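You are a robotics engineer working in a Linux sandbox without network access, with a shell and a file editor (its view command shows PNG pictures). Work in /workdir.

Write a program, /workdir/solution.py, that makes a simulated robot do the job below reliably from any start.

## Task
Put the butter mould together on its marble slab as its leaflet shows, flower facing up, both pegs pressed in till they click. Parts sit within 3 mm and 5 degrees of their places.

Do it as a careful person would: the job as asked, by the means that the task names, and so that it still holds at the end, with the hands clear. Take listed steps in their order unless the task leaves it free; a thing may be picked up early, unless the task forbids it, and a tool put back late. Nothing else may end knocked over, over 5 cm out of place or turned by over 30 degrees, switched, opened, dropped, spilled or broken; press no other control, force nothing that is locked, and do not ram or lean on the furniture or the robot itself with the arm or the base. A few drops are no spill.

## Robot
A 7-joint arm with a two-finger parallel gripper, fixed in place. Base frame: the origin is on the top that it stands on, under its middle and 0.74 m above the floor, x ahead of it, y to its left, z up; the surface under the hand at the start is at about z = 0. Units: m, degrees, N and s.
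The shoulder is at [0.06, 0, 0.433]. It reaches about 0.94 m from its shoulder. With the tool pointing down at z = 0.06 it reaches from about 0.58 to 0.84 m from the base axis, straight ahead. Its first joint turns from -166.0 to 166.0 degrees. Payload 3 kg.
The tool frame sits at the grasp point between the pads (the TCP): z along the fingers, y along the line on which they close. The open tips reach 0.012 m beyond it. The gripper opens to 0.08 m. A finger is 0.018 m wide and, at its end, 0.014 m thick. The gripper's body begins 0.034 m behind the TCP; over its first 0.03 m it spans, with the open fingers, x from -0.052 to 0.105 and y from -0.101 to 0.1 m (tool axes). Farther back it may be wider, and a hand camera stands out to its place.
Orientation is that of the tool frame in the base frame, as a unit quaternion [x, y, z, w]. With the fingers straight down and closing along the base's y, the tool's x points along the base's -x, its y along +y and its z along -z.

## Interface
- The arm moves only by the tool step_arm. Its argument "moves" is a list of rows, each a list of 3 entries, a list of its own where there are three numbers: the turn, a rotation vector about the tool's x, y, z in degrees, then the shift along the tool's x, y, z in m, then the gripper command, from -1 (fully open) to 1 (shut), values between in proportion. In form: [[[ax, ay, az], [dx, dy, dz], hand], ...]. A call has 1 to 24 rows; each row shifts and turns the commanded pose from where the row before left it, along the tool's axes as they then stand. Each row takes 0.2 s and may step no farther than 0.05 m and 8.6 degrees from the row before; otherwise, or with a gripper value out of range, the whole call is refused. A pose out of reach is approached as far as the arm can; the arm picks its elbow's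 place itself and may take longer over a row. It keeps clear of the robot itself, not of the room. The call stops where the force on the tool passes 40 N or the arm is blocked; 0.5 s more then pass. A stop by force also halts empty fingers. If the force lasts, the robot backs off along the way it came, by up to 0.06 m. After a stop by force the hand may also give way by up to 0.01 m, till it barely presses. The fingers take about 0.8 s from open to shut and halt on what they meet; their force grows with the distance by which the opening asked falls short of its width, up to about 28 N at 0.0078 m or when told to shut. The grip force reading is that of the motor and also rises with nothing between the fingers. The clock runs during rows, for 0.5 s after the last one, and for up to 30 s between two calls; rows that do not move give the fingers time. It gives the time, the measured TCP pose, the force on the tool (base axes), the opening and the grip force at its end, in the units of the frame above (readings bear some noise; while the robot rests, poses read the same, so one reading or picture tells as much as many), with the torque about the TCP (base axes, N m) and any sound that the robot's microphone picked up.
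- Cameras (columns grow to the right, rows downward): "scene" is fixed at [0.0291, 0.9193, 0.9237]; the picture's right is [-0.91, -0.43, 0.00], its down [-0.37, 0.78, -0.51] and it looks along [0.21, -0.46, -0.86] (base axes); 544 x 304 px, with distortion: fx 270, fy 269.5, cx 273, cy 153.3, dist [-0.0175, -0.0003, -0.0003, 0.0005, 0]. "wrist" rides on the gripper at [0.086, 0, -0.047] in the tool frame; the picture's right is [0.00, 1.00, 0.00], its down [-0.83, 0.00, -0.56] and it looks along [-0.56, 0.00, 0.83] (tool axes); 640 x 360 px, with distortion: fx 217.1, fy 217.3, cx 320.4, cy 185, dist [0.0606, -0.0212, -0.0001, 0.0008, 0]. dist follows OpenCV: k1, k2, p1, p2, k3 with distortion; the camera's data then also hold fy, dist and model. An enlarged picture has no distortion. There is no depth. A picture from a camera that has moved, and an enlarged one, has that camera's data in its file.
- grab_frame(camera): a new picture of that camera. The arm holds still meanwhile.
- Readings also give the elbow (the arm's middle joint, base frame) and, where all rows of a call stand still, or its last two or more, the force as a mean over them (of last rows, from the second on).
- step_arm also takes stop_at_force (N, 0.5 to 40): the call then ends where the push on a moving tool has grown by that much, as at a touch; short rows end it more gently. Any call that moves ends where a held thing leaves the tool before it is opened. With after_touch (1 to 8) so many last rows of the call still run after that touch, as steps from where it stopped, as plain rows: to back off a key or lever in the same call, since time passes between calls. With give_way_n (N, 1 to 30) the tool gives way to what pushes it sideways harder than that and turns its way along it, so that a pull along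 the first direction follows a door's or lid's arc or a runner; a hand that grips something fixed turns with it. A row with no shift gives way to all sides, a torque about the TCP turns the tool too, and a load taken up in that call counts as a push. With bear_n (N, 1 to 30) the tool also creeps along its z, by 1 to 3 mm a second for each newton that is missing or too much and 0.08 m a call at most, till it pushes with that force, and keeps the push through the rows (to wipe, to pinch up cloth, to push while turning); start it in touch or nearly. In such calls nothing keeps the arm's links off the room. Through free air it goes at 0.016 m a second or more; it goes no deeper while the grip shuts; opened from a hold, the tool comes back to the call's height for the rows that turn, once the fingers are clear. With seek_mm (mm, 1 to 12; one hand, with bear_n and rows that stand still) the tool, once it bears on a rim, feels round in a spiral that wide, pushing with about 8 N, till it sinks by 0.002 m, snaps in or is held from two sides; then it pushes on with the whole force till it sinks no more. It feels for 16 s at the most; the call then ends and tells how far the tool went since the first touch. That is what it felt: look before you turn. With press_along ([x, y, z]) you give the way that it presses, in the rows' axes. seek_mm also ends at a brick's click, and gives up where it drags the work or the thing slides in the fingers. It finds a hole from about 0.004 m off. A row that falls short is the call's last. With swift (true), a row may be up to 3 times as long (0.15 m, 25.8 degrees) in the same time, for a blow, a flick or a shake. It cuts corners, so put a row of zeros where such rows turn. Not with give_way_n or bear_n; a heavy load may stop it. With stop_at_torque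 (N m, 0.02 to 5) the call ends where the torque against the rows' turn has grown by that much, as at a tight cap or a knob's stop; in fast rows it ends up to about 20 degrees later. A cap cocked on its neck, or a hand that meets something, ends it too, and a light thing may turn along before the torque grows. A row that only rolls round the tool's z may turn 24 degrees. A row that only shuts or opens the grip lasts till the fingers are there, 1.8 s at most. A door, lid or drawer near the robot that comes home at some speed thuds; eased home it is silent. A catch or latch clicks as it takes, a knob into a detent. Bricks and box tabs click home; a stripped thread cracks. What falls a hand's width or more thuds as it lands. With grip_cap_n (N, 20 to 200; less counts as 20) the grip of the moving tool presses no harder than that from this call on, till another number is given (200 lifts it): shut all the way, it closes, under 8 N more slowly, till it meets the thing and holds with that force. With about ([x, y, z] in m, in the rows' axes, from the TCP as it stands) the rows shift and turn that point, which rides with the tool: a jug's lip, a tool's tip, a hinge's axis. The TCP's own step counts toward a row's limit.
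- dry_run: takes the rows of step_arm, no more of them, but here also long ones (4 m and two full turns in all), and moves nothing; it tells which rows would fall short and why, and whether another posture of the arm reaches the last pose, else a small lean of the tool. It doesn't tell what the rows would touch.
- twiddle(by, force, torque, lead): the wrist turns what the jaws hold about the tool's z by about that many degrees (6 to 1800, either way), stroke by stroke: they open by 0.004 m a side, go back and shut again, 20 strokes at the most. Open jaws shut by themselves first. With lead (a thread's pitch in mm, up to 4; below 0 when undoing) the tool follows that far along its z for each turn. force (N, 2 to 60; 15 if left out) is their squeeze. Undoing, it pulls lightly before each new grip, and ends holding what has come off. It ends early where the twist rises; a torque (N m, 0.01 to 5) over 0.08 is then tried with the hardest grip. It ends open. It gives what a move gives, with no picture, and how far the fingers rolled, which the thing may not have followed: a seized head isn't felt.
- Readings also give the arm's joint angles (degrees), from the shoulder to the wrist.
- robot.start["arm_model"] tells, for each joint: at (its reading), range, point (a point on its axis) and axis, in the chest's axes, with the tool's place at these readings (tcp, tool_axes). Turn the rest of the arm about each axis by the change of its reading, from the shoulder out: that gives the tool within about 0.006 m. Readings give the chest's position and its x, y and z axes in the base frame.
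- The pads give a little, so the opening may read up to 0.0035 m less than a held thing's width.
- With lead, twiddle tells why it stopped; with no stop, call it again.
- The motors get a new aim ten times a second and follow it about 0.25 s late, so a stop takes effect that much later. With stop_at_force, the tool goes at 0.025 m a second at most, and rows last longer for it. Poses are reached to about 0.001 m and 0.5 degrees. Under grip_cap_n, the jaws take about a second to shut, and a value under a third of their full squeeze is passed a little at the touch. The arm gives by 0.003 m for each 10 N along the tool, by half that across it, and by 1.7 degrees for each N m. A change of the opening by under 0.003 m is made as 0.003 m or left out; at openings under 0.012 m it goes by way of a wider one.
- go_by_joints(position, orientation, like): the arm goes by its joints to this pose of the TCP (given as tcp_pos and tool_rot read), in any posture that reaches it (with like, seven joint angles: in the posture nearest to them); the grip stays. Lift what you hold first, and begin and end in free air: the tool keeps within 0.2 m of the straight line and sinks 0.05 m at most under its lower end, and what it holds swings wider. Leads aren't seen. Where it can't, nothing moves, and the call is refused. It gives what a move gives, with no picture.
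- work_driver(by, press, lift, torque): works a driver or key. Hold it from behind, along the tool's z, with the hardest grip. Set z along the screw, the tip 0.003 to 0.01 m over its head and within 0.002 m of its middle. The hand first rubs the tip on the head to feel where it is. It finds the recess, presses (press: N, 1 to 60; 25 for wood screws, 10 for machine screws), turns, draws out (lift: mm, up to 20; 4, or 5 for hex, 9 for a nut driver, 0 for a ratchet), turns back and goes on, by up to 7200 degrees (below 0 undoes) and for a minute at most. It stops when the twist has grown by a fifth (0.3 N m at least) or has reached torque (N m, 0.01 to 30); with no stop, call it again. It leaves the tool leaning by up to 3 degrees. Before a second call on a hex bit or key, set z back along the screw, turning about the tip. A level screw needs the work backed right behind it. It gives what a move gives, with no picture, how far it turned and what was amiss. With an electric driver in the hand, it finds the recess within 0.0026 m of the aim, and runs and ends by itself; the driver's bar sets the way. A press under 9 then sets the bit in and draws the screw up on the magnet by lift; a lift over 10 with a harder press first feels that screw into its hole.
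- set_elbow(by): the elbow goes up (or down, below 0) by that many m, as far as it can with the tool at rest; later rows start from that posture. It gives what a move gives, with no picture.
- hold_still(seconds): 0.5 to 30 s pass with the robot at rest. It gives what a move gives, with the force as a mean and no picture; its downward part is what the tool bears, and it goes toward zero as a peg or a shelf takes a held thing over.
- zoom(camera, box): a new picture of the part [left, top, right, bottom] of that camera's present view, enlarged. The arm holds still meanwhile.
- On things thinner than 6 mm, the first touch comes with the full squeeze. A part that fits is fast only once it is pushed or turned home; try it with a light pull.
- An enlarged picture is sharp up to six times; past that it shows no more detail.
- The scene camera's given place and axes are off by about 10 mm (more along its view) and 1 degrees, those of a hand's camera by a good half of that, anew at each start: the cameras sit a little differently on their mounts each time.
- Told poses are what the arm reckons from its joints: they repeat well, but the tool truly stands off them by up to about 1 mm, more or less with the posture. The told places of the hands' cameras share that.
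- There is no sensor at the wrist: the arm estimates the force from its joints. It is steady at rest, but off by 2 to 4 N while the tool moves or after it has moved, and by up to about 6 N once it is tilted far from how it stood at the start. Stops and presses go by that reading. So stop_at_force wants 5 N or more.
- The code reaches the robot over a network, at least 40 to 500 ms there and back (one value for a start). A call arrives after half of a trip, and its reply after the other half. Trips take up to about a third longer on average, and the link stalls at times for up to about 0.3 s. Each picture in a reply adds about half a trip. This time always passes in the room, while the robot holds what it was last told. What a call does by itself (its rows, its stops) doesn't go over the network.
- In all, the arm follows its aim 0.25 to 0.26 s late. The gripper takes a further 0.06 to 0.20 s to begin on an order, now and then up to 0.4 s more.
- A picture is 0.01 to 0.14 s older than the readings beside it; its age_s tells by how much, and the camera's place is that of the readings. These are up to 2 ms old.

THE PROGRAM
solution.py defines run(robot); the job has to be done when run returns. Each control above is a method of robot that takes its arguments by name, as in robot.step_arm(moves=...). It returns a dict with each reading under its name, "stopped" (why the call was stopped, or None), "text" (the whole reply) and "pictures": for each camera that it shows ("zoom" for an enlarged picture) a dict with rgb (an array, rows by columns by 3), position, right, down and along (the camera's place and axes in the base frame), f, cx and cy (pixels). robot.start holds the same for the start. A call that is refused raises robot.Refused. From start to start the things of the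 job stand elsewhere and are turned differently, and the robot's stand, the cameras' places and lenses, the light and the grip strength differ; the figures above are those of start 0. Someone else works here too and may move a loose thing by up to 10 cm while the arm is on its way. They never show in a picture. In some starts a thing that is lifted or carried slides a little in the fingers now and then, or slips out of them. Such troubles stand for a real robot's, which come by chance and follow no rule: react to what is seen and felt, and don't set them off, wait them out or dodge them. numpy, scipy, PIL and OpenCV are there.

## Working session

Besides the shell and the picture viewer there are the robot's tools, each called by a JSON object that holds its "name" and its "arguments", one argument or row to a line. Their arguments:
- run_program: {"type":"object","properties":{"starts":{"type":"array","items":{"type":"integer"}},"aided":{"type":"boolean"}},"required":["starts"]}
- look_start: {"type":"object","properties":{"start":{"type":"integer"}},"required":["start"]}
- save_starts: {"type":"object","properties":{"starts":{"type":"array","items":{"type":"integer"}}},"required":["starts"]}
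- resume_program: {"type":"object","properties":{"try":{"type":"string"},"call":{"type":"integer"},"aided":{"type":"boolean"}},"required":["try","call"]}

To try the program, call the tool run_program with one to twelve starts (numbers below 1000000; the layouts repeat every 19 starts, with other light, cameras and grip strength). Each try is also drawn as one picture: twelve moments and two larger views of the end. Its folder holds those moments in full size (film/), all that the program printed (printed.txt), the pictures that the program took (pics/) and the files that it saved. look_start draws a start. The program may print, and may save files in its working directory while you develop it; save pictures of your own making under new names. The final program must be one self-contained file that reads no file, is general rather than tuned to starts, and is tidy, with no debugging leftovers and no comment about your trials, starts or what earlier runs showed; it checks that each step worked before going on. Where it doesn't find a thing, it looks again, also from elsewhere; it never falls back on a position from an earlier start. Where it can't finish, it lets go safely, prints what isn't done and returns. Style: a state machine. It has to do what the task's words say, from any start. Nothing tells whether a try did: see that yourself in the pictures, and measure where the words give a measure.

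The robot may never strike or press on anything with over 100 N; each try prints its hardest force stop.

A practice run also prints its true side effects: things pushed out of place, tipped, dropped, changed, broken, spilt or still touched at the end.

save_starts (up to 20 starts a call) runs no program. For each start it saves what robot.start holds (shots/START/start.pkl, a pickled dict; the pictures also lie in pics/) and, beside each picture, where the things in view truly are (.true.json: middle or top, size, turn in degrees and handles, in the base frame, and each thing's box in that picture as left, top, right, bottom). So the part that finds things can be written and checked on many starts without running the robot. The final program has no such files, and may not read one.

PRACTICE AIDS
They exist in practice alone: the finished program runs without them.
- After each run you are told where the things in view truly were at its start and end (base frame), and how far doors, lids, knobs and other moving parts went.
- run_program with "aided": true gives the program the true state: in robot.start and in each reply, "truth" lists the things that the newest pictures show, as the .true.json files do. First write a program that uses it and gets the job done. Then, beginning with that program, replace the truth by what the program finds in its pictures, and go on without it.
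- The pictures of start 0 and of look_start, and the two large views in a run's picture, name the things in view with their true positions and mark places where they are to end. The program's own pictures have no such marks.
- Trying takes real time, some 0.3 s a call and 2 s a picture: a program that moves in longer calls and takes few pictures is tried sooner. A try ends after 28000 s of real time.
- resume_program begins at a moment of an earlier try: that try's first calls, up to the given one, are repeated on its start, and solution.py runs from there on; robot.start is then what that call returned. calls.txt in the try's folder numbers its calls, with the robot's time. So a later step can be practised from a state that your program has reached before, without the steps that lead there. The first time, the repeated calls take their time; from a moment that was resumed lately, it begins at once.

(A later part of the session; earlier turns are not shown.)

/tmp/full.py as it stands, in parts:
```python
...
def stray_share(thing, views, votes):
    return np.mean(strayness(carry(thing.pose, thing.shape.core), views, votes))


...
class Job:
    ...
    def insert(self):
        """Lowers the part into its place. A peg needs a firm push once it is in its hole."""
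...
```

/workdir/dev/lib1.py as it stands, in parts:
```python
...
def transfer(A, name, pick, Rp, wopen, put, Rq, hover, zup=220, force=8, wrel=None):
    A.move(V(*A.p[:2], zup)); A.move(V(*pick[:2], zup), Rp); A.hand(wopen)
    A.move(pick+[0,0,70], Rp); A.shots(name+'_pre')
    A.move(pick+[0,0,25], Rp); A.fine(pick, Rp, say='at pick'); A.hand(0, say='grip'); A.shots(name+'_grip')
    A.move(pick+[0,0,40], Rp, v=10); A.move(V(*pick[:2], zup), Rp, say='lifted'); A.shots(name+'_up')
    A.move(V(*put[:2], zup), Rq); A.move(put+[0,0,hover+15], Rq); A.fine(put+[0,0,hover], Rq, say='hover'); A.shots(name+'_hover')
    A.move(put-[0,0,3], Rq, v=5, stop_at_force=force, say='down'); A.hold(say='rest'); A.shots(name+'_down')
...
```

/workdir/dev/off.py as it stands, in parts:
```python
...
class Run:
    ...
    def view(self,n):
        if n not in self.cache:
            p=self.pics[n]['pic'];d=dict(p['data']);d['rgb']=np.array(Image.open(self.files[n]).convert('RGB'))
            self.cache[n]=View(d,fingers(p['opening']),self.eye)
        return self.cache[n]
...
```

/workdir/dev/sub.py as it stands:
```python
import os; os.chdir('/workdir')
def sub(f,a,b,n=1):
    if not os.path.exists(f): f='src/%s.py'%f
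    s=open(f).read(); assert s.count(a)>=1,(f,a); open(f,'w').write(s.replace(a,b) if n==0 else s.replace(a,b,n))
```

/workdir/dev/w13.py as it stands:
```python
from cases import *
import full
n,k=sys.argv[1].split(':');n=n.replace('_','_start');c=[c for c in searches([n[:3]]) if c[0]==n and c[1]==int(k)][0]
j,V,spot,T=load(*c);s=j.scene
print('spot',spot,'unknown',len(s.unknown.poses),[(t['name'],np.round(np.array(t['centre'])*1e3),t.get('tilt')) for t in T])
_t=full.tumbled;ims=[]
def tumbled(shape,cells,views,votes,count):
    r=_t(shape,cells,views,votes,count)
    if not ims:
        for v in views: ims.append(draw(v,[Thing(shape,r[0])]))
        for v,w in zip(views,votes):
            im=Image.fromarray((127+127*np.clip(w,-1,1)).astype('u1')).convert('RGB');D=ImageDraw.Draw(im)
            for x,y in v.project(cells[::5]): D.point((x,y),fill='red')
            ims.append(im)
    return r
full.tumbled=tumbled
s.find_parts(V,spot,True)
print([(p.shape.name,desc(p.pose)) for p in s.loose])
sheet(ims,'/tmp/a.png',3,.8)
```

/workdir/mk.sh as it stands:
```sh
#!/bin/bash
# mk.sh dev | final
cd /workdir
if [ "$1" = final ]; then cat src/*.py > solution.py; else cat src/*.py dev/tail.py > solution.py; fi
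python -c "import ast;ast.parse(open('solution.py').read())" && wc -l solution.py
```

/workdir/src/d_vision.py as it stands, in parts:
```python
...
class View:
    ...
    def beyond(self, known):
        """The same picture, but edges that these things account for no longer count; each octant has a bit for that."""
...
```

View /tmp/a.png

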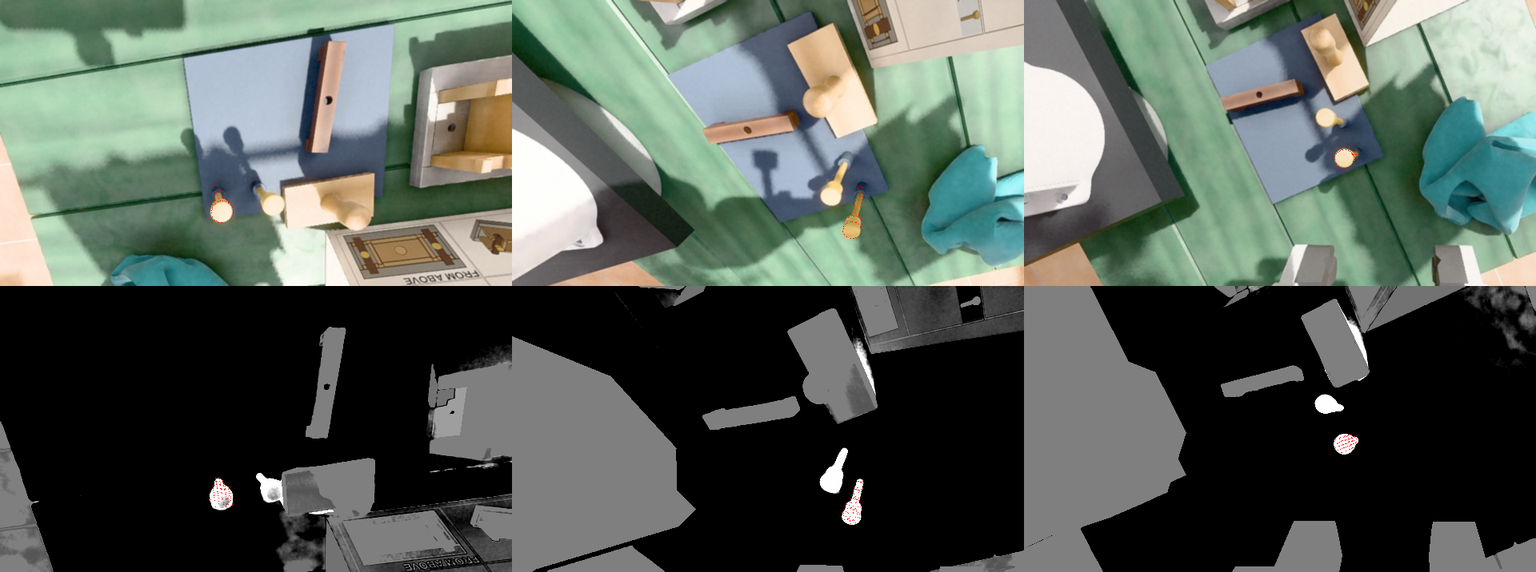

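```bash
cd /workdir; export OMP_NUM_THREADS=1; python - <<'E'
import sys; sys.path.insert(0,'dev')
from sub import sub
sub('d_vision_find','''        for thing, _ in sorted(fits, key=lambda pair: -pair[1].evidence):
            share, others''','''        for thing, _ in sorted(fits, key=lambda pair: merit(*pair), reverse=True):
            share, others''')
sub('d_vision_find','''fit.evidence + 40 * stray_share(thing, views, votes) > 30:''','''merit(thing, fit) > 30:''')
sub('d_vision_find','''    wanted, found, views = list(wanted), [], [view.beyond(known) for view in views]
''','''    def merit(thing, fit):
        return fit.evidence + 40 * stray_share(thing, views, votes)

    wanted, found, views = list(wanted), [], [view.beyond(known) for view in views]
''')
E
cd dev; timeout 300 python w13.py 034_83:302 | tail -1; head -50 ../runs/034_start83/log.txt | cut -c1-220; cat ../src/d_vision.py | sed -n 150,315p
```

```text
[('yoke', '281.0 -39.5 10.9 yaw 170.3 tilt 0.9'), ('peg', '368.1 -116.2 11.7 yaw 122.9 tilt 1.2'), ('peg', '363.7 -171.5 12.2 yaw -140.1 tilt 4.2'), ('plunger', '396.8 -32.0 10.3 yaw 91.8 tilt 0.4')]
SURVEY #0 t=0 real=0
      slab 325.8 179.8 -9.2 yaw 90.0 tilt 0.1 [err [-3.2 -5.2 -9.2] 0 truetilt 0]
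   (survey took 6 s cpu)
CALIBRATE #14 t=21 real=135
      slab 328.2 185.2 0.2 yaw 90.1 tilt 0.1 [err [-0.8  0.2  0.2] 0 truetilt 0]
      leaflet 538.1 180.9 3.0 yaw -90.0 tilt 0.1 [err [-2.1  1.   2. ] -0 truetilt 0]
      tray 308.7 -73.9 0.5 yaw 90.0 tilt 0.0 [err [ -1.3   1.1 -12.5] -0 truetilt 0]
      tray 299.1 461.9 0.7 yaw 86.7 tilt 0.1 [err [-0.9  0.9 -4.3] -0 truetilt 0]
   mount [ 5.9 -3.  -9.2] [-1.06, -0.64, -0.25] cast [0.05000000074505806, 0.0, -0.029999999329447746] unknown 64 leads [280 -70  34] [320 470  34] [  0 200  34] [ -30 -110   34] [530 640  34] [-50 750  34]
   (calibrate took 21 s cpu)
SEARCH #27 t=70 real=343
      flower print 259.0 -22.3 9.5 yaw 90.0 tilt 1.8 [err [-0.8  0.8  1.5] 0 truetilt 0]
      yoke 279.2 -168.7 8.3 yaw -0.2 tilt 0.6 [err [-0.7  1.2  0.3] -0 truetilt 0]
      yoke 279.4 -118.5 8.1 yaw -0.1 tilt 0.9 [err [-0.5  1.3  0.1] -0 truetilt 0]
      peg 367.0 -167.8 8.6 yaw 0.2 tilt 0.9 [err [-2.4  1.7  1.1] 0 truetilt 0]
      peg 367.6 -116.7 8.6 yaw 1.2 tilt 1.4 [err [-2.   2.1  1.1] 0 truetilt 0]
      plunger 397.4 -32.2 8.3 yaw 91.9 tilt 0.3 [err [-1.8  0.8  0.3] -0 truetilt 0]
   (search took 20 s cpu)
SEARCH #34 t=84 real=415
      flower print 259.0 -22.3 9.5 yaw 90.0 tilt 1.8 [err [-0.8  0.8  1.5] 0 truetilt 0]
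      long board 358.7 457.0 8.4 yaw -93.3 tilt 0.4 [err [-1.4 -0.8  0.4] -0 truetilt 0]
      long board 298.1 460.7 9.7 yaw 86.9 tilt 0.3 [err [-1.7 -0.3  1.7] -0 truetilt 0]
      short board 239.1 408.6 12.4 yaw 86.9 tilt 2.8 [err [ 0.5 -0.   4.3] -0 truetilt 0]
      short board 245.3 518.3 11.9 yaw 86.9 tilt 2.9 [err [ 0.6 -1.2  3.8] -0 truetilt 0]
      yoke 279.2 -168.7 8.3 yaw -0.2 tilt 0.6 [err [-0.7  1.2  0.3] -0 truetilt 0]
      yoke 279.4 -118.5 8.1 yaw -0.1 tilt 0.9 [err [-0.5  1.3  0.1] -0 truetilt 0]
      peg 367.0 -167.8 8.6 yaw 0.2 tilt 0.9 [err [-2.4  1.7  1.1] 0 truetilt 0]
      peg 367.6 -116.7 8.6 yaw 1.2 tilt 1.4 [err [-2.   2.1  1.1] 0 truetilt 0]
      plunger 397.4 -32.2 8.3 yaw 91.9 tilt 0.3 [err [-1.8  0.8  0.3] -0 truetilt 0]
   (search took 26 s cpu)
CHOOSE #41 t=117 real=585
   plan flower print cost 3.8 hold [-30.    0.   19.5] tilt 2 w 54 drop 0 seat q [ -41.   39.    9.  152. -143.   12. -160.] [ 23.  37.  11. 159.  23. -17. 100.]
APPROACH #41 t=117 real=590
      flower print 261.2 -24.4 7.3 yaw 89.7 tilt 0.4 [err [ 1.2 -1.4 -0.7] -0 truetilt 0]
GRIP #46 t=156 real=683
   width 53.2 q [ -44.   40.   11.  152. -148.   14. -157.]
BRING #50 t=164 real=705
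   #53 go_by_joints REFUSED it found no way there; nothing moved [-13.  26.   8. 162. -79.  -4. -66.] [ 11.  26.  10. 165. -20. -12.  32.]
   #55 posture off [ 24.6  29.   10.7 162.8  24.3 -12.4 100.1] [ 21.8  29.7  15.4 161.8  35.2 -12.9  90.4]
ALIGN #56 t=177 real=761
   #58 sup 0.93 0.79 d0.12 off [ 0.   0.1 33.7] [0.1 0.4 0.1] hold [-31.3  -0.4  18.7] 0.7 slab 327.5 185.2 -0.8 yaw 89.9 tilt 0.2 [err [-1.5  0.5 -1.1] -0 truetilt 0] [err [-1.5  0.2 -0.8] -0 truetilt 0]
   #61 sup 0.89 0.93 d2.00 off [ 0.1  1.  11.8] [-0.4  0.3 -0. ] hold [-31.3  -0.3  18.5] 1.0 slab 327.9 185.1 -0.8 yaw 89.9 tilt 0.5 [err [-0.8  0.4 -1. ] -0 truetilt 0] [err [-1.   0.2 -0.8] -0 truetilt 0]
   #64 sup 0.89 0.92 d0.47 off [-0.4  0.1 11.7] [0.1 0.1 0. ] hold [-31.3  -0.3  18.4] 1.0 slab 328.0 185.2 -0.8 yaw 90.0 tilt 0.5 [err [-0.8  0.9 -1.1] -0 truetilt 0] [err [-0.9  0.2 -0.8] -0 truetilt 0]
INSERT #64 t=186 real=807
   #65 step_arm stopped=stopped in row 5: the force on the tool changed by as much as was asked; the commanded pose now lies on the row's line, as far along as the tool got heard=None f=[-0.6, 1.1, -1.3] tcp=[329.  153.3
   ends [ 0.3 -0.5  0.3] q [ 18.  38.  17. 158.  32. -18.  90.]
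RELEASE #65 t=191 real=821
VERIFY #67 t=194 real=831
   check flower print [-0.6  0.5 -0. ] 0.2 0.94 256 245 
CHOOSE #68 t=194 real=834
                maps.append(cv2.GaussianBlur(strength, (0, 0), .6 * radius).astype(np.uint8))
            self.spreads[radius] = np.array(maps)
        return self.spreads[radius]

    def outline(self, things, others, spacing):
        """Points on the edges of these things that the picture shows, the edges' normals in it, and whose they are."""
        lens, points, normals = self.camera[:3, 3], [], []
        for thing in things:
            shape, own_lens = thing.shape, carry(inverse(thing.pose), lens)
            facing = np.einsum('nkj,nj->nk', shape.normals, unit(own_lens - shape.points))
            index = np.flatnonzero(np.where(shape.sharp, facing.max(1) > .03, facing.prod(1) < 0))
            here = carry(thing.pose, shape.points[index])
            pixels = self.project(here)
            step = self.project(here + shape.pitch * shape.along[index] @ thing.pose[:3, :3].T) - pixels
            keep = np.flatnonzero(self.shows(pixels, 5) & (shape.rank[index] * spacing < np.linalg.norm(step, axis=1)))
            keep = keep[~hidden(shape.points[index[keep]], own_lens, (planes[None] for planes in shape.planes))]
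            blockers = sum((other.boxes for other in (*things, *others) if other is not thing), self.hand + STAND)
            keep = keep[~hidden(here[keep], lens, [blockers.planes()])]
            across, (columns, rows) = unit(step[:, ::-1] * (-1, 1)), pixels[keep].round().astype(int).T
            keep = keep[(self.taken[rows, columns] >> octants(across[keep])) % 2 == 0]
            points.append(here[keep])
            normals.append(across[keep])
        return np.concatenate(points), np.concatenate(normals), np.repeat(np.arange(len(things)), list(map(len, points)))

    def nearest_edges(self, pixels, normals, reach):
        """How far along its normal each pixel is from a fitting edge, and that edge's contrast."""
        steps = np.arange(-math.ceil(reach) - 1, math.ceil(reach) + 1.1, .5)
        tangents = normals[:, ::-1] * (-1, 1)
        places = (pixels[:, None, None] + steps[:, None, None] * normals[:, None, None]
                  + np.array([-2., 0, 2])[:, None] * tangents[:, None, None])
        profiles = sampled(self.image, places, cv2.INTER_CUBIC).mean(2)
        contrast = np.linalg.norm(profiles[:, 3:-1] - profiles[:, 1:-3], axis=2) / (profiles[:, 2:-2].mean(2) + 25)
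        light = np.maximum(profiles, 0) ** 1.5
        slope = np.linalg.norm(light[:, 2:] - light[:, :-2], axis=2)
        before, at, after, steps = slope[:, :-2], slope[:, 1:-1], slope[:, 2:], steps[2:-2]
        merit = (at > before) * (at >= after) * (contrast > .012) * np.sqrt(contrast) * np.exp(-1.4 * (steps / reach) ** 2)
        best = np.arange(len(pixels)), merit.argmax(1)
        nudge = .25 * (before - after)[best] / np.minimum((before - 2 * at + after)[best], -1e-9)
        found = merit[best] > 0
        return np.where(found, steps[best[1]] + nudge, 0), found * contrast[best]


# ------------------------------------------------------------------------------ fitting of poses

def twisted(twists):
    """The poses for rows of a shift and a rotation vector."""
    poses = np.tile(np.eye(4), np.shape(twists)[:-1] + (1, 1))
    poses[..., :3, :3] = Rotation.from_rotvec(twists[..., 3:], degrees=True).as_matrix()
    poses[..., :3, 3] = twists[..., :3]
    return poses


def twist_slopes(frame, points, slopes):
    """How a twist in a frame changes values that grow by these slopes as the points move."""
    local = slopes @ frame[:3, :3]
    return np.hstack([local, np.radians(np.cross(carry(inverse(frame), points), local))])


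@dataclass
class Fit:
    """The motion that makes things fit the pictures, how well they then fit, and how unexpected the motion is."""
    motion: np.ndarray
    support: float
    evidence: float
    surprise: float
    doubt: np.ndarray
    mount: np.ndarray


MOUNT_DOUBT = np.array([8, 8, 12, 1, 1, 1.])
VIEW_DOUBT = np.array([.4, .4, .4, .06, .06, .06])
SLACK = np.array([.3, .3, .1, 1.2, .1, .2])


def refine(things, views, others, frame, doubt, motion=np.eye(4), reaches=(4, 2.5, 1.5), calibrate=False):
    """Draws the edges of things, as one body, onto the edges in the pictures.

    The unknowns are twists: one of the body in the given frame, one of the camera on its mount, a small one
    for the told place of each picture, and a small one for each thing that sits slackly in the body.
    """
    one_place = all(apart(view.told, views[0].told)[0] < 1 for view in views)
    doubts = [doubt, MOUNT_DOUBT * calibrate, *[VIEW_DOUBT * (not one_place)] * len(views), *(SLACK * thing.slack for thing in things)]
    prior, state = (np.ravel(doubts) + 1e-3) ** -2, np.zeros((len(doubts), 6))
    start = inverse(frame) @ motion @ frame
    state[0] = *start[:3, 3], *turn_of(start)
    for reach in reaches:
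        motion = frame @ twisted(state[0]) @ inverse(frame)
        moved = [Thing(thing.shape, motion @ thing.pose @ own) for thing, own in zip(things, twisted(state[-len(things):]))]
        slopes, misses, contrasts = [], [], []
        for own, view in enumerate(views, 2):
            points, normals, owners = view.outline(moved, others, 5)
            seen = carry(view.camera @ inverse(twisted(state[1] + state[own])) @ inverse(view.camera), points)
            pixels = view.project(seen)
            miss, contrast = view.nearest_edges(pixels, normals, reach)
            slope = np.stack([((view.project(seen + .01 * axis) - pixels) * normals).sum(1) for axis in (X, Y, Z)], 1) * 100
            rows = np.zeros((len(points), *state.shape))
            rows[:, 0] = twist_slopes(placed(frame, (motion @ frame)[:3, 3]), points, slope)
            rows[:, 1] = rows[:, own] = -twist_slopes(view.camera, points, slope)
            for i, thing in enumerate(moved):
                rows[owners == i, i - len(things)] = twist_slopes(thing.pose, points[owners == i], slope[owners == i])
            slopes.append(rows.reshape(-1, state.size)), misses.append(miss), contrasts.append(contrast)
        slopes, misses, contrasts = map(np.concatenate, (slopes, misses, contrasts))
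        step = np.zeros(state.size)
        for width in np.geomspace(.6 * reach, max(.5, .25 * reach), 5):
            weights = np.sqrt(ramp(contrasts, 0, .08)) / (1 + ((slopes @ step - misses) / width) ** 2) ** 2 / 1.5
            normal = slopes.T @ (slopes * weights[:, None]) + np.diag(prior)
            step = np.linalg.solve(normal, slopes.T @ (weights * misses) - prior * state.ravel())
        state += step.reshape(-1, 6)
    hits = ramp(contrasts, .012, .03) * ramp(np.abs(slopes @ step - misses), 1.2, .6)
    return Fit(frame @ twisted(state[0]) @ inverse(frame), hits.sum() / (len(hits) + 5), (hits - .45).sum(),
               prior[:6] @ state[0] ** 2, np.sqrt(np.diag(np.linalg.inv(normal))[:6]), twisted(state[1]))


def search(things, views, others, frame, doubt, count=3):
    """The most promising motions of things within twice the doubt about their pose."""
    centre = things[0].centre
    lever = np.array([1, 1, 1, *[math.radians(things[0].shape.size.max() / 3)] * 3])
    outlines = []
    for view in views:
        points, normals, _ = view.outline(things, others, 4)
        choice = spaced(np.arange(len(points)), 360 // len(views))
        outlines.append((view, points[choice], octants(normals[choice])))
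    random = np.random.default_rng(0)
    twists, spread = np.zeros((1, 6)), 2 * doubt
    for number in (1500, 100, 40):
        twists = (twists[:, None] + random.uniform(-1, 1, (number, 6)) * spread * (np.arange(number) > 0)[:, None]).reshape(-1, 6)
        grain = np.sort(spread * lever)[-3:].mean() * 1.6 / number ** (1 / 3)
        motions = frame @ twisted(twists) @ inverse(frame)
        scores = -.003 * ((twists / doubt) ** 2).sum(1)
        for (view, points, directions), first in itertools.product(outlines, range(0, len(motions), 250)):
            pixels = view.project(carry(motions[first:first + 250], points))
            columns, rows = np.moveaxis(np.clip(pixels.round(), 0, view.size - 1).astype(int), -1, 0)
            near = view.spread_edges(grain * view.sharpness(centre))[directions, rows, columns] * view.shows(pixels)
            scores[first:first + 250] += near.sum(1) / 255 / max(30, sum(len(outline[1]) for outline in outlines))
        best = []
        while len(best) < 8 and scores.max() > -1:
            best.append(twists[scores.argmax()])
            scores[np.linalg.norm((twists - best[-1]) * lever, axis=1) < max(2., 1.5 * grain)] = -1
        twists, spread = np.array(best), spread / 3.5
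    return frame @ twisted(twists[:count]) @ inverse(frame)


def locate(things, views, others, frame, doubt):
    """The best fit of things whose pose is known only roughly."""
    starts = [np.eye(4), *search(things, views, others, frame, doubt)]
    fits = [refine(things, views, others, frame, doubt, start) for start in starts]
    return max(fits, key=lambda fit: fit.evidence - 1.5 * fit.surprise)


def first_mount(slab, views, others):
    """A first estimate of the camera's mount and the slab's pose, from the slab's place in each picture alone."""
    frame, doubt = shift(*slab.centre), np.array([12, 12, 7, .6, .6, 3])
    fits = [locate([slab], [view], others, frame, doubt) for view in views]
    marks = carry(slab.pose, grid((-100, 100), (-60, 60), [24]))
    seen = [carry(inverse(view.camera) @ fit.motion, marks) for view, fit in zip(views, fits)]

    def motion(state):
        return frame @ shift(*state[:2], -slab.pose[2, 3]) @ spin(state[2] * Z) @ inverse(frame)

    def misses(state):
        return np.concatenate([state[3:] / MOUNT_DOUBT] + [
            fit.support ** 2 * (carry(view.camera @ twisted(state[3:]), own) - carry(motion(state), marks)).ravel()
            for view, fit, own in zip(views, fits, seen)])

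    state = least_squares(misses, np.zeros(9), loss='soft_l1').x
    return twisted(state[3:]), motion(state) @ slab.pose
```

```bash
cd /workdir; export OMP_NUM_THREADS=1; ./mk.sh dev; python dev/lint.py; cat dev/mock.py
```

```text
2370 solution.py
undefined []
unused ['RESUME', 'base64', 'persistent_id', 'persistent_load', 'thaw']
odd attrs ['equations', 'neighbors', 'simplices']
long lines [1265, 1403, 2236, 2238, 2263, 2264, 2265, 2266, 2271, 2285, 2306, 2319, 2324, 2325, 2327, 2346, 2370]
"""Runs dev solution.py from a saved state against a kinematic mock (no pictures)."""
import os,sys,pickle,numpy as np
os.chdir('/tmp/mock');sys.path.insert(0,'/workdir');sys.dont_write_bytecode=True
import solution as S
from scipy.spatial.transform import Rotation
name,n=sys.argv[1],int(sys.argv[2])
st,data=pickle.load(open(f'/workdir/runs/{name}/states.pkl','rb'))[n];a,b=S.thaw(data)
class R:
    class Refused(Exception): pass
    start={'pictures':{'wrist':{'rgb':np.zeros((2,2,3),'u1')}}}
    pose=b['pose'].copy();w=b['opening'];q=b['joints']
    def reply(s): return dict(t=0,tcp_pos=((s.pose[:3,3]-b['offset'])/1e3).tolist(),tool_rot=Rotation.from_matrix(s.pose[:3,:3]).as_quat().tolist(),gripper_width=s.w/1e3,stopped=None,text='',**{'joint angles':s.q})
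    def step_arm(s,moves,**k):
        for t,d,g in moves: s.pose=s.pose@S.shift(*np.multiply(d,1e3))@S.spin(t)
        s.q=S.postures(s.pose)[0][0];return s.reply()
    def dry_run(s,moves): return {'text':'fine'}
    def go_by_joints(s,position,orientation,like): s.q=np.array(like);s.pose=S.link_frames(s.q[None])[-1][0];return s.reply()
    def zoom(s,**k): raise SystemError('picture wanted')
    grab_frame=zoom
S.SPY=S.Spy(R());j=S.Job.__new__(S.Job);vars(j).update(a);j.robot=S.SPY;j.arm=S.Arm.__new__(S.Arm);vars(j.arm).update(b);j.arm.robot=S.SPY;S.SPY.job=j
class W:
    def box_round(s,*a): return [0,0,1,1]
j.wide=W();S.DROPS=10;j.survey=getattr(j,st)
try: j.run()
except SystemError as e: print(e)
print(open('log.txt').read())
```

```bash
cd /workdir; export OMP_NUM_THREADS=1; mkdir -p /tmp/mock; grep -h -E "^(CHOOSE|GRIP|RELEASE|PRESS|PUT_DOWN|DRAG|MAKE_ROOM) " runs/034_start78/log.txt | tr '\n' ' ' | cut -c1-1500; echo; grep -h -E "^(CHOOSE|GRIP|RELEASE|PRESS|PUT_DOWN|DRAG|MAKE_ROOM) " runs/034_start76/log.txt | tr '\n' ' ' | cut -c1-1500
```

```text
CHOOSE #44 t=135 real=627 GRIP #49 t=166 real=701 CHOOSE #53 t=175 real=726 CHOOSE #59 t=185 real=792 GRIP #62 t=212 real=860 RELEASE #83 t=246 real=992 CHOOSE #86 t=249 real=1006 GRIP #90 t=256 real=1025 CHOOSE #94 t=264 real=1050 CHOOSE #102 t=278 real=1117 GRIP #105 t=305 real=1172 RELEASE #142 t=363 real=1435 CHOOSE #145 t=367 real=1457 GRIP #149 t=376 real=1478 RELEASE #165 t=403 real=1582 CHOOSE #168 t=407 real=1599 GRIP #172 t=418 real=1626 CHOOSE #180 t=430 real=1658 CHOOSE #186 t=441 real=1718 CHOOSE #190 t=468 real=1773 CHOOSE #196 t=479 real=1837 GRIP #200 t=506 real=1897 RELEASE #215 t=536 real=2015 CHOOSE #218 t=540 real=2030 GRIP #222 t=550 real=2054 CHOOSE #228 t=562 real=2076 CHOOSE #235 t=572 real=2118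 CHOOSE #239 t=590 real=2160 CHOOSE #245 t=601 real=2208 GRIP #248 t=623 real=2260 CHOOSE #253 t=634 real=2280 CHOOSE #259 t=644 real=2328 GRIP #262 t=666 real=2377 CHOOSE #268 t=678 real=2404 CHOOSE #275 t=692 real=2455 GRIP #278 t=715 real=2495 CHOOSE #284 t=726 real=2516 CHOOSE #290 t=737 real=2564 GRIP #293 t=761 real=2612 CHOOSE #299 t=773 real=2635 CHOOSE #305 t=782 real=2673 GRIP #308 t=803 real=2709 CHOOSE #314 t=814 real=2729 CHOOSE #320 t=825 real=2770 CHOOSE #323 t=846 real=2806 CHOOSE #329 t=858 real=2863 MAKE_ROOM #329 t=858 real=2865 CHOOSE #329 t=858 real=2871 CHOOSE #335 t=896 real=2969 MAKE_ROOM #335 t=896 real=2971 CHOOSE #335 t=896 real=2977 CHOOSE #341 t=926 real=3059 MAKE_ROOM #341 t=926 real=3061 CHOOSE #341 t=926 real=3068 CHOOSE #347 t=95

CHOOSE #42 t=121 real=579 GRIP #46 t=156 real=662 CHOOSE #54 t=167 real=688 CHOOSE #60 t=176 real=760 GRIP #64 t=211 real=829 RELEASE #80 t=234 real=925 CHOOSE #83 t=237 real=936 GRIP #88 t=244 real=957 RELEASE #111 t=274 real=1093 CHOOSE #114 t=277 real=1109 GRIP #118 t=286 real=1134 RELEASE #134 t=310 real=1234 CHOOSE #137 t=313 real=1255 GRIP #141 t=324 real=1285 RELEASE #155 t=348 real=1379 CHOOSE #158 t=351 real=1395 GRIP #162 t=364 real=1425 RELEASE #177 t=393 real=1537 CHOOSE #180 t=396 real=1553 GRIP #184 t=404 real=1574 CHOOSE #192 t=414 real=1598 CHOOSE #198 t=424 real=1696 GRIP #203 t=460 real=1779 RELEASE #218 t=489 real=1887 CHOOSE #221 t=492 real=1899 GRIP #227 t=509 real=1938 PUT_DOWN #236 t=524 real=1991 CHOOSE #239 t=531 real=2010 GRIP #245 t=541 real=2034 RELEASE #260 t=564 real=2119 CHOOSE #269 t=578 real=2172 GRIP #272 t=598 real=2227 RELEASE #302 t=640 real=2394 PRESS #304 t=644 real=2402 CHOOSE #308 t=657 real=2440 GRIP #312 t=664 real=2463 RELEASE #329 t=690 real=2552 PRESS #331 t=694 real=2563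 CHOOSE #336 t=709 real=2604 GRIP #339 t=715 real=2621 RELEASE #353 t=739 real=2689 CHOOSE #356 t=743 real=2700 
```

```bash
cd /workdir; export OMP_NUM_THREADS=1; for a in "034_start78 329" "034_start78 46" "034_start78 83" "034_start76 236" "034_start76 302" "034_start76 221" "034_start76 227"; do echo "== $a"; timeout 200 python dev/mock.py $a 2>&1 | cut -c1-220 | tail -12; done
```

```text
== 034_start78 329
picture wanted
SEARCH #0 t=0 real=0

== 034_start78 46
Traceback (most recent call last):
  File "/workdir/dev/mock.py", line 7, in <module>
    st,data=pickle.load(open(f'/workdir/runs/{name}/states.pkl','rb'))[n];a,b=S.thaw(data)
            ~~~~~~~~~~~~~~~~~~~~~~~~~~~~~~~~~~~~~~~~~~~~~~~~~~~~~~~~~~^^^
KeyError: 46
== 034_start78 83
picture wanted
RELEASE #0 t=0 real=0
VERIFY #2 t=0 real=0

== 034_start76 236
picture wanted
PUT_DOWN #0 t=0 real=0
CHOOSE #3 t=0 real=0
   plan yoke cost 6.0 hold [44.  0. 31.] tilt 60 w 18 drop 5.5 seat q [  79.   45.    5.  115.  111.   48. -160.] [ 82.  40.  -5. 113. -52.  36. -50.]
APPROACH #3 t=0 real=1

== 034_start76 302
press: something was still between the fingers
picture wanted
RELEASE #0 t=0 real=0
PRESS #2 t=0 real=0
   !! press: something was still between the fingers
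INSPECT #4 t=0 real=0

== 034_start76 221
picture wanted
APPROACH #0 t=0 real=0

== 034_start76 227
grip: the fingers did not close squarely on the yoke
picture wanted
GRIP #0 t=0 real=0
   !! grip: the fingers did not close squarely on the yoke
CHOOSE #6 t=0 real=0
SEARCH #6 t=0 real=0
```

```bash
cd /workdir; export OMP_NUM_THREADS=1; python - <<'E'
import sys; sys.path.insert(0,'dev')
from sub import sub
sub('dev/mock.py',"j.survey=getattr(j,st)","j.survey=getattr(j,sys.argv[3] if len(sys.argv)>3 else st)\nif len(sys.argv)>3: j.leads=[];j.setbacks=0")
sub('dev/mock.py',"        s.q=S.postures","        s.w=max((1-g)*40,j.transfer.width-.6 if S.SPY.state in ('grip','bring') else 0)\n        s.q=S.postures")
E
for a in "034_start78 329 choose" "034_start78 341 make_room" "034_start76 302" "034_start76 227" "034_start76 221 choose" "034_start76 46" "034_start86 146 choose"; do echo "== $a"; timeout 200 python dev/mock.py $a 2>&1 | cut -c1-220 | tail -12; done
```

```text
== 034_start78 329 choose
picture wanted
CHOOSE #0 t=0 real=0
MAKE_ROOM #0 t=0 real=2
   plan short board cost 3.6 hold [-43.9   0.1  35.1] tilt 0 w 0 drop 0.0 rest 149.6 523.6 30.7 yaw 105.8 tilt 89.7 q [  76.   41.   -0.  120.    0.   19. -104.] [  81.   41.   -0.  119.    1.   20. -100.]
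APPROACH #0 t=0 real=4

== 034_start78 341 make_room
picture wanted
MAKE_ROOM #0 t=0 real=0
   plan short board cost 3.6 hold [-43.9  -0.   35.2] tilt 0 w 0 drop 0.0 rest 149.9 523.5 30.6 yaw 82.9 tilt 89.5 q [ 76.  41.  -0. 120.   0.  19.  16.] [ 81.  41.  -0. 119.   1.  20.  20.]
APPROACH #0 t=0 real=3

== 034_start76 302
press: the peg does not click
picture wanted
RELEASE #0 t=0 real=0
PRESS #2 t=0 real=0
   !! press: the peg does not click
INSPECT #6 t=0 real=0

== 034_start76 227
FORCED DROP yoke 273.9 157.9 82.3 yaw 174.5 tilt 90.2
bring: forced
picture wanted
GRIP #0 t=0 real=0
   width 15.4 q [  26.   38.    6.  146. -142.   16. -182.]
BRING #4 t=0 real=0
   !! FORCED DROP yoke 273.9 157.9 82.3 yaw 174.5 tilt 90.2
   !! bring: forced
CHOOSE #7 t=0 real=1
SEARCH #7 t=0 real=1

== 034_start76 221 choose
picture wanted
CHOOSE #0 t=0 real=0
   plan yoke cost 12.7 hold [ 0.  8. 20.] tilt 9 w 16 drop 0.0 rest 6.6 621.7 53.8 yaw 138.8 tilt 90.0 q [  24.   38.    7.  146. -145.   15. -180.] [ 114.   58.   -5.  109. -114.   71.  -10.]
APPROACH #0 t=0 real=4

== 034_start76 46
FORCED DROP flower print 207.6 264.0 72.1 yaw 88.7 tilt 5.7
bring: forced
picture wanted
GRIP #0 t=0 real=0
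   width 53.4 q [ 64.  38.  -6. 145. -12.   6. -18.]
BRING #3 t=0 real=0
   !! FORCED DROP flower print 207.6 264.0 72.1 yaw 88.7 tilt 5.7
   !! bring: forced
CHOOSE #8 t=0 real=1
SEARCH #8 t=0 real=1

== 034_start86 146 choose
picture wanted
CHOOSE #0 t=0 real=0
   plan long board cost 10.1 hold [  0. -12.  39.] tilt 20 w 78 drop 0.0 rest 399.6 388.1 100.0 yaw 90.8 tilt 90.0 q [  -9.   48.    4.  133.  -40.  -18. -190.] [  29.   62.    4.   82.   27.  100. -160.]
APPROACH #0 t=0 real=2
```

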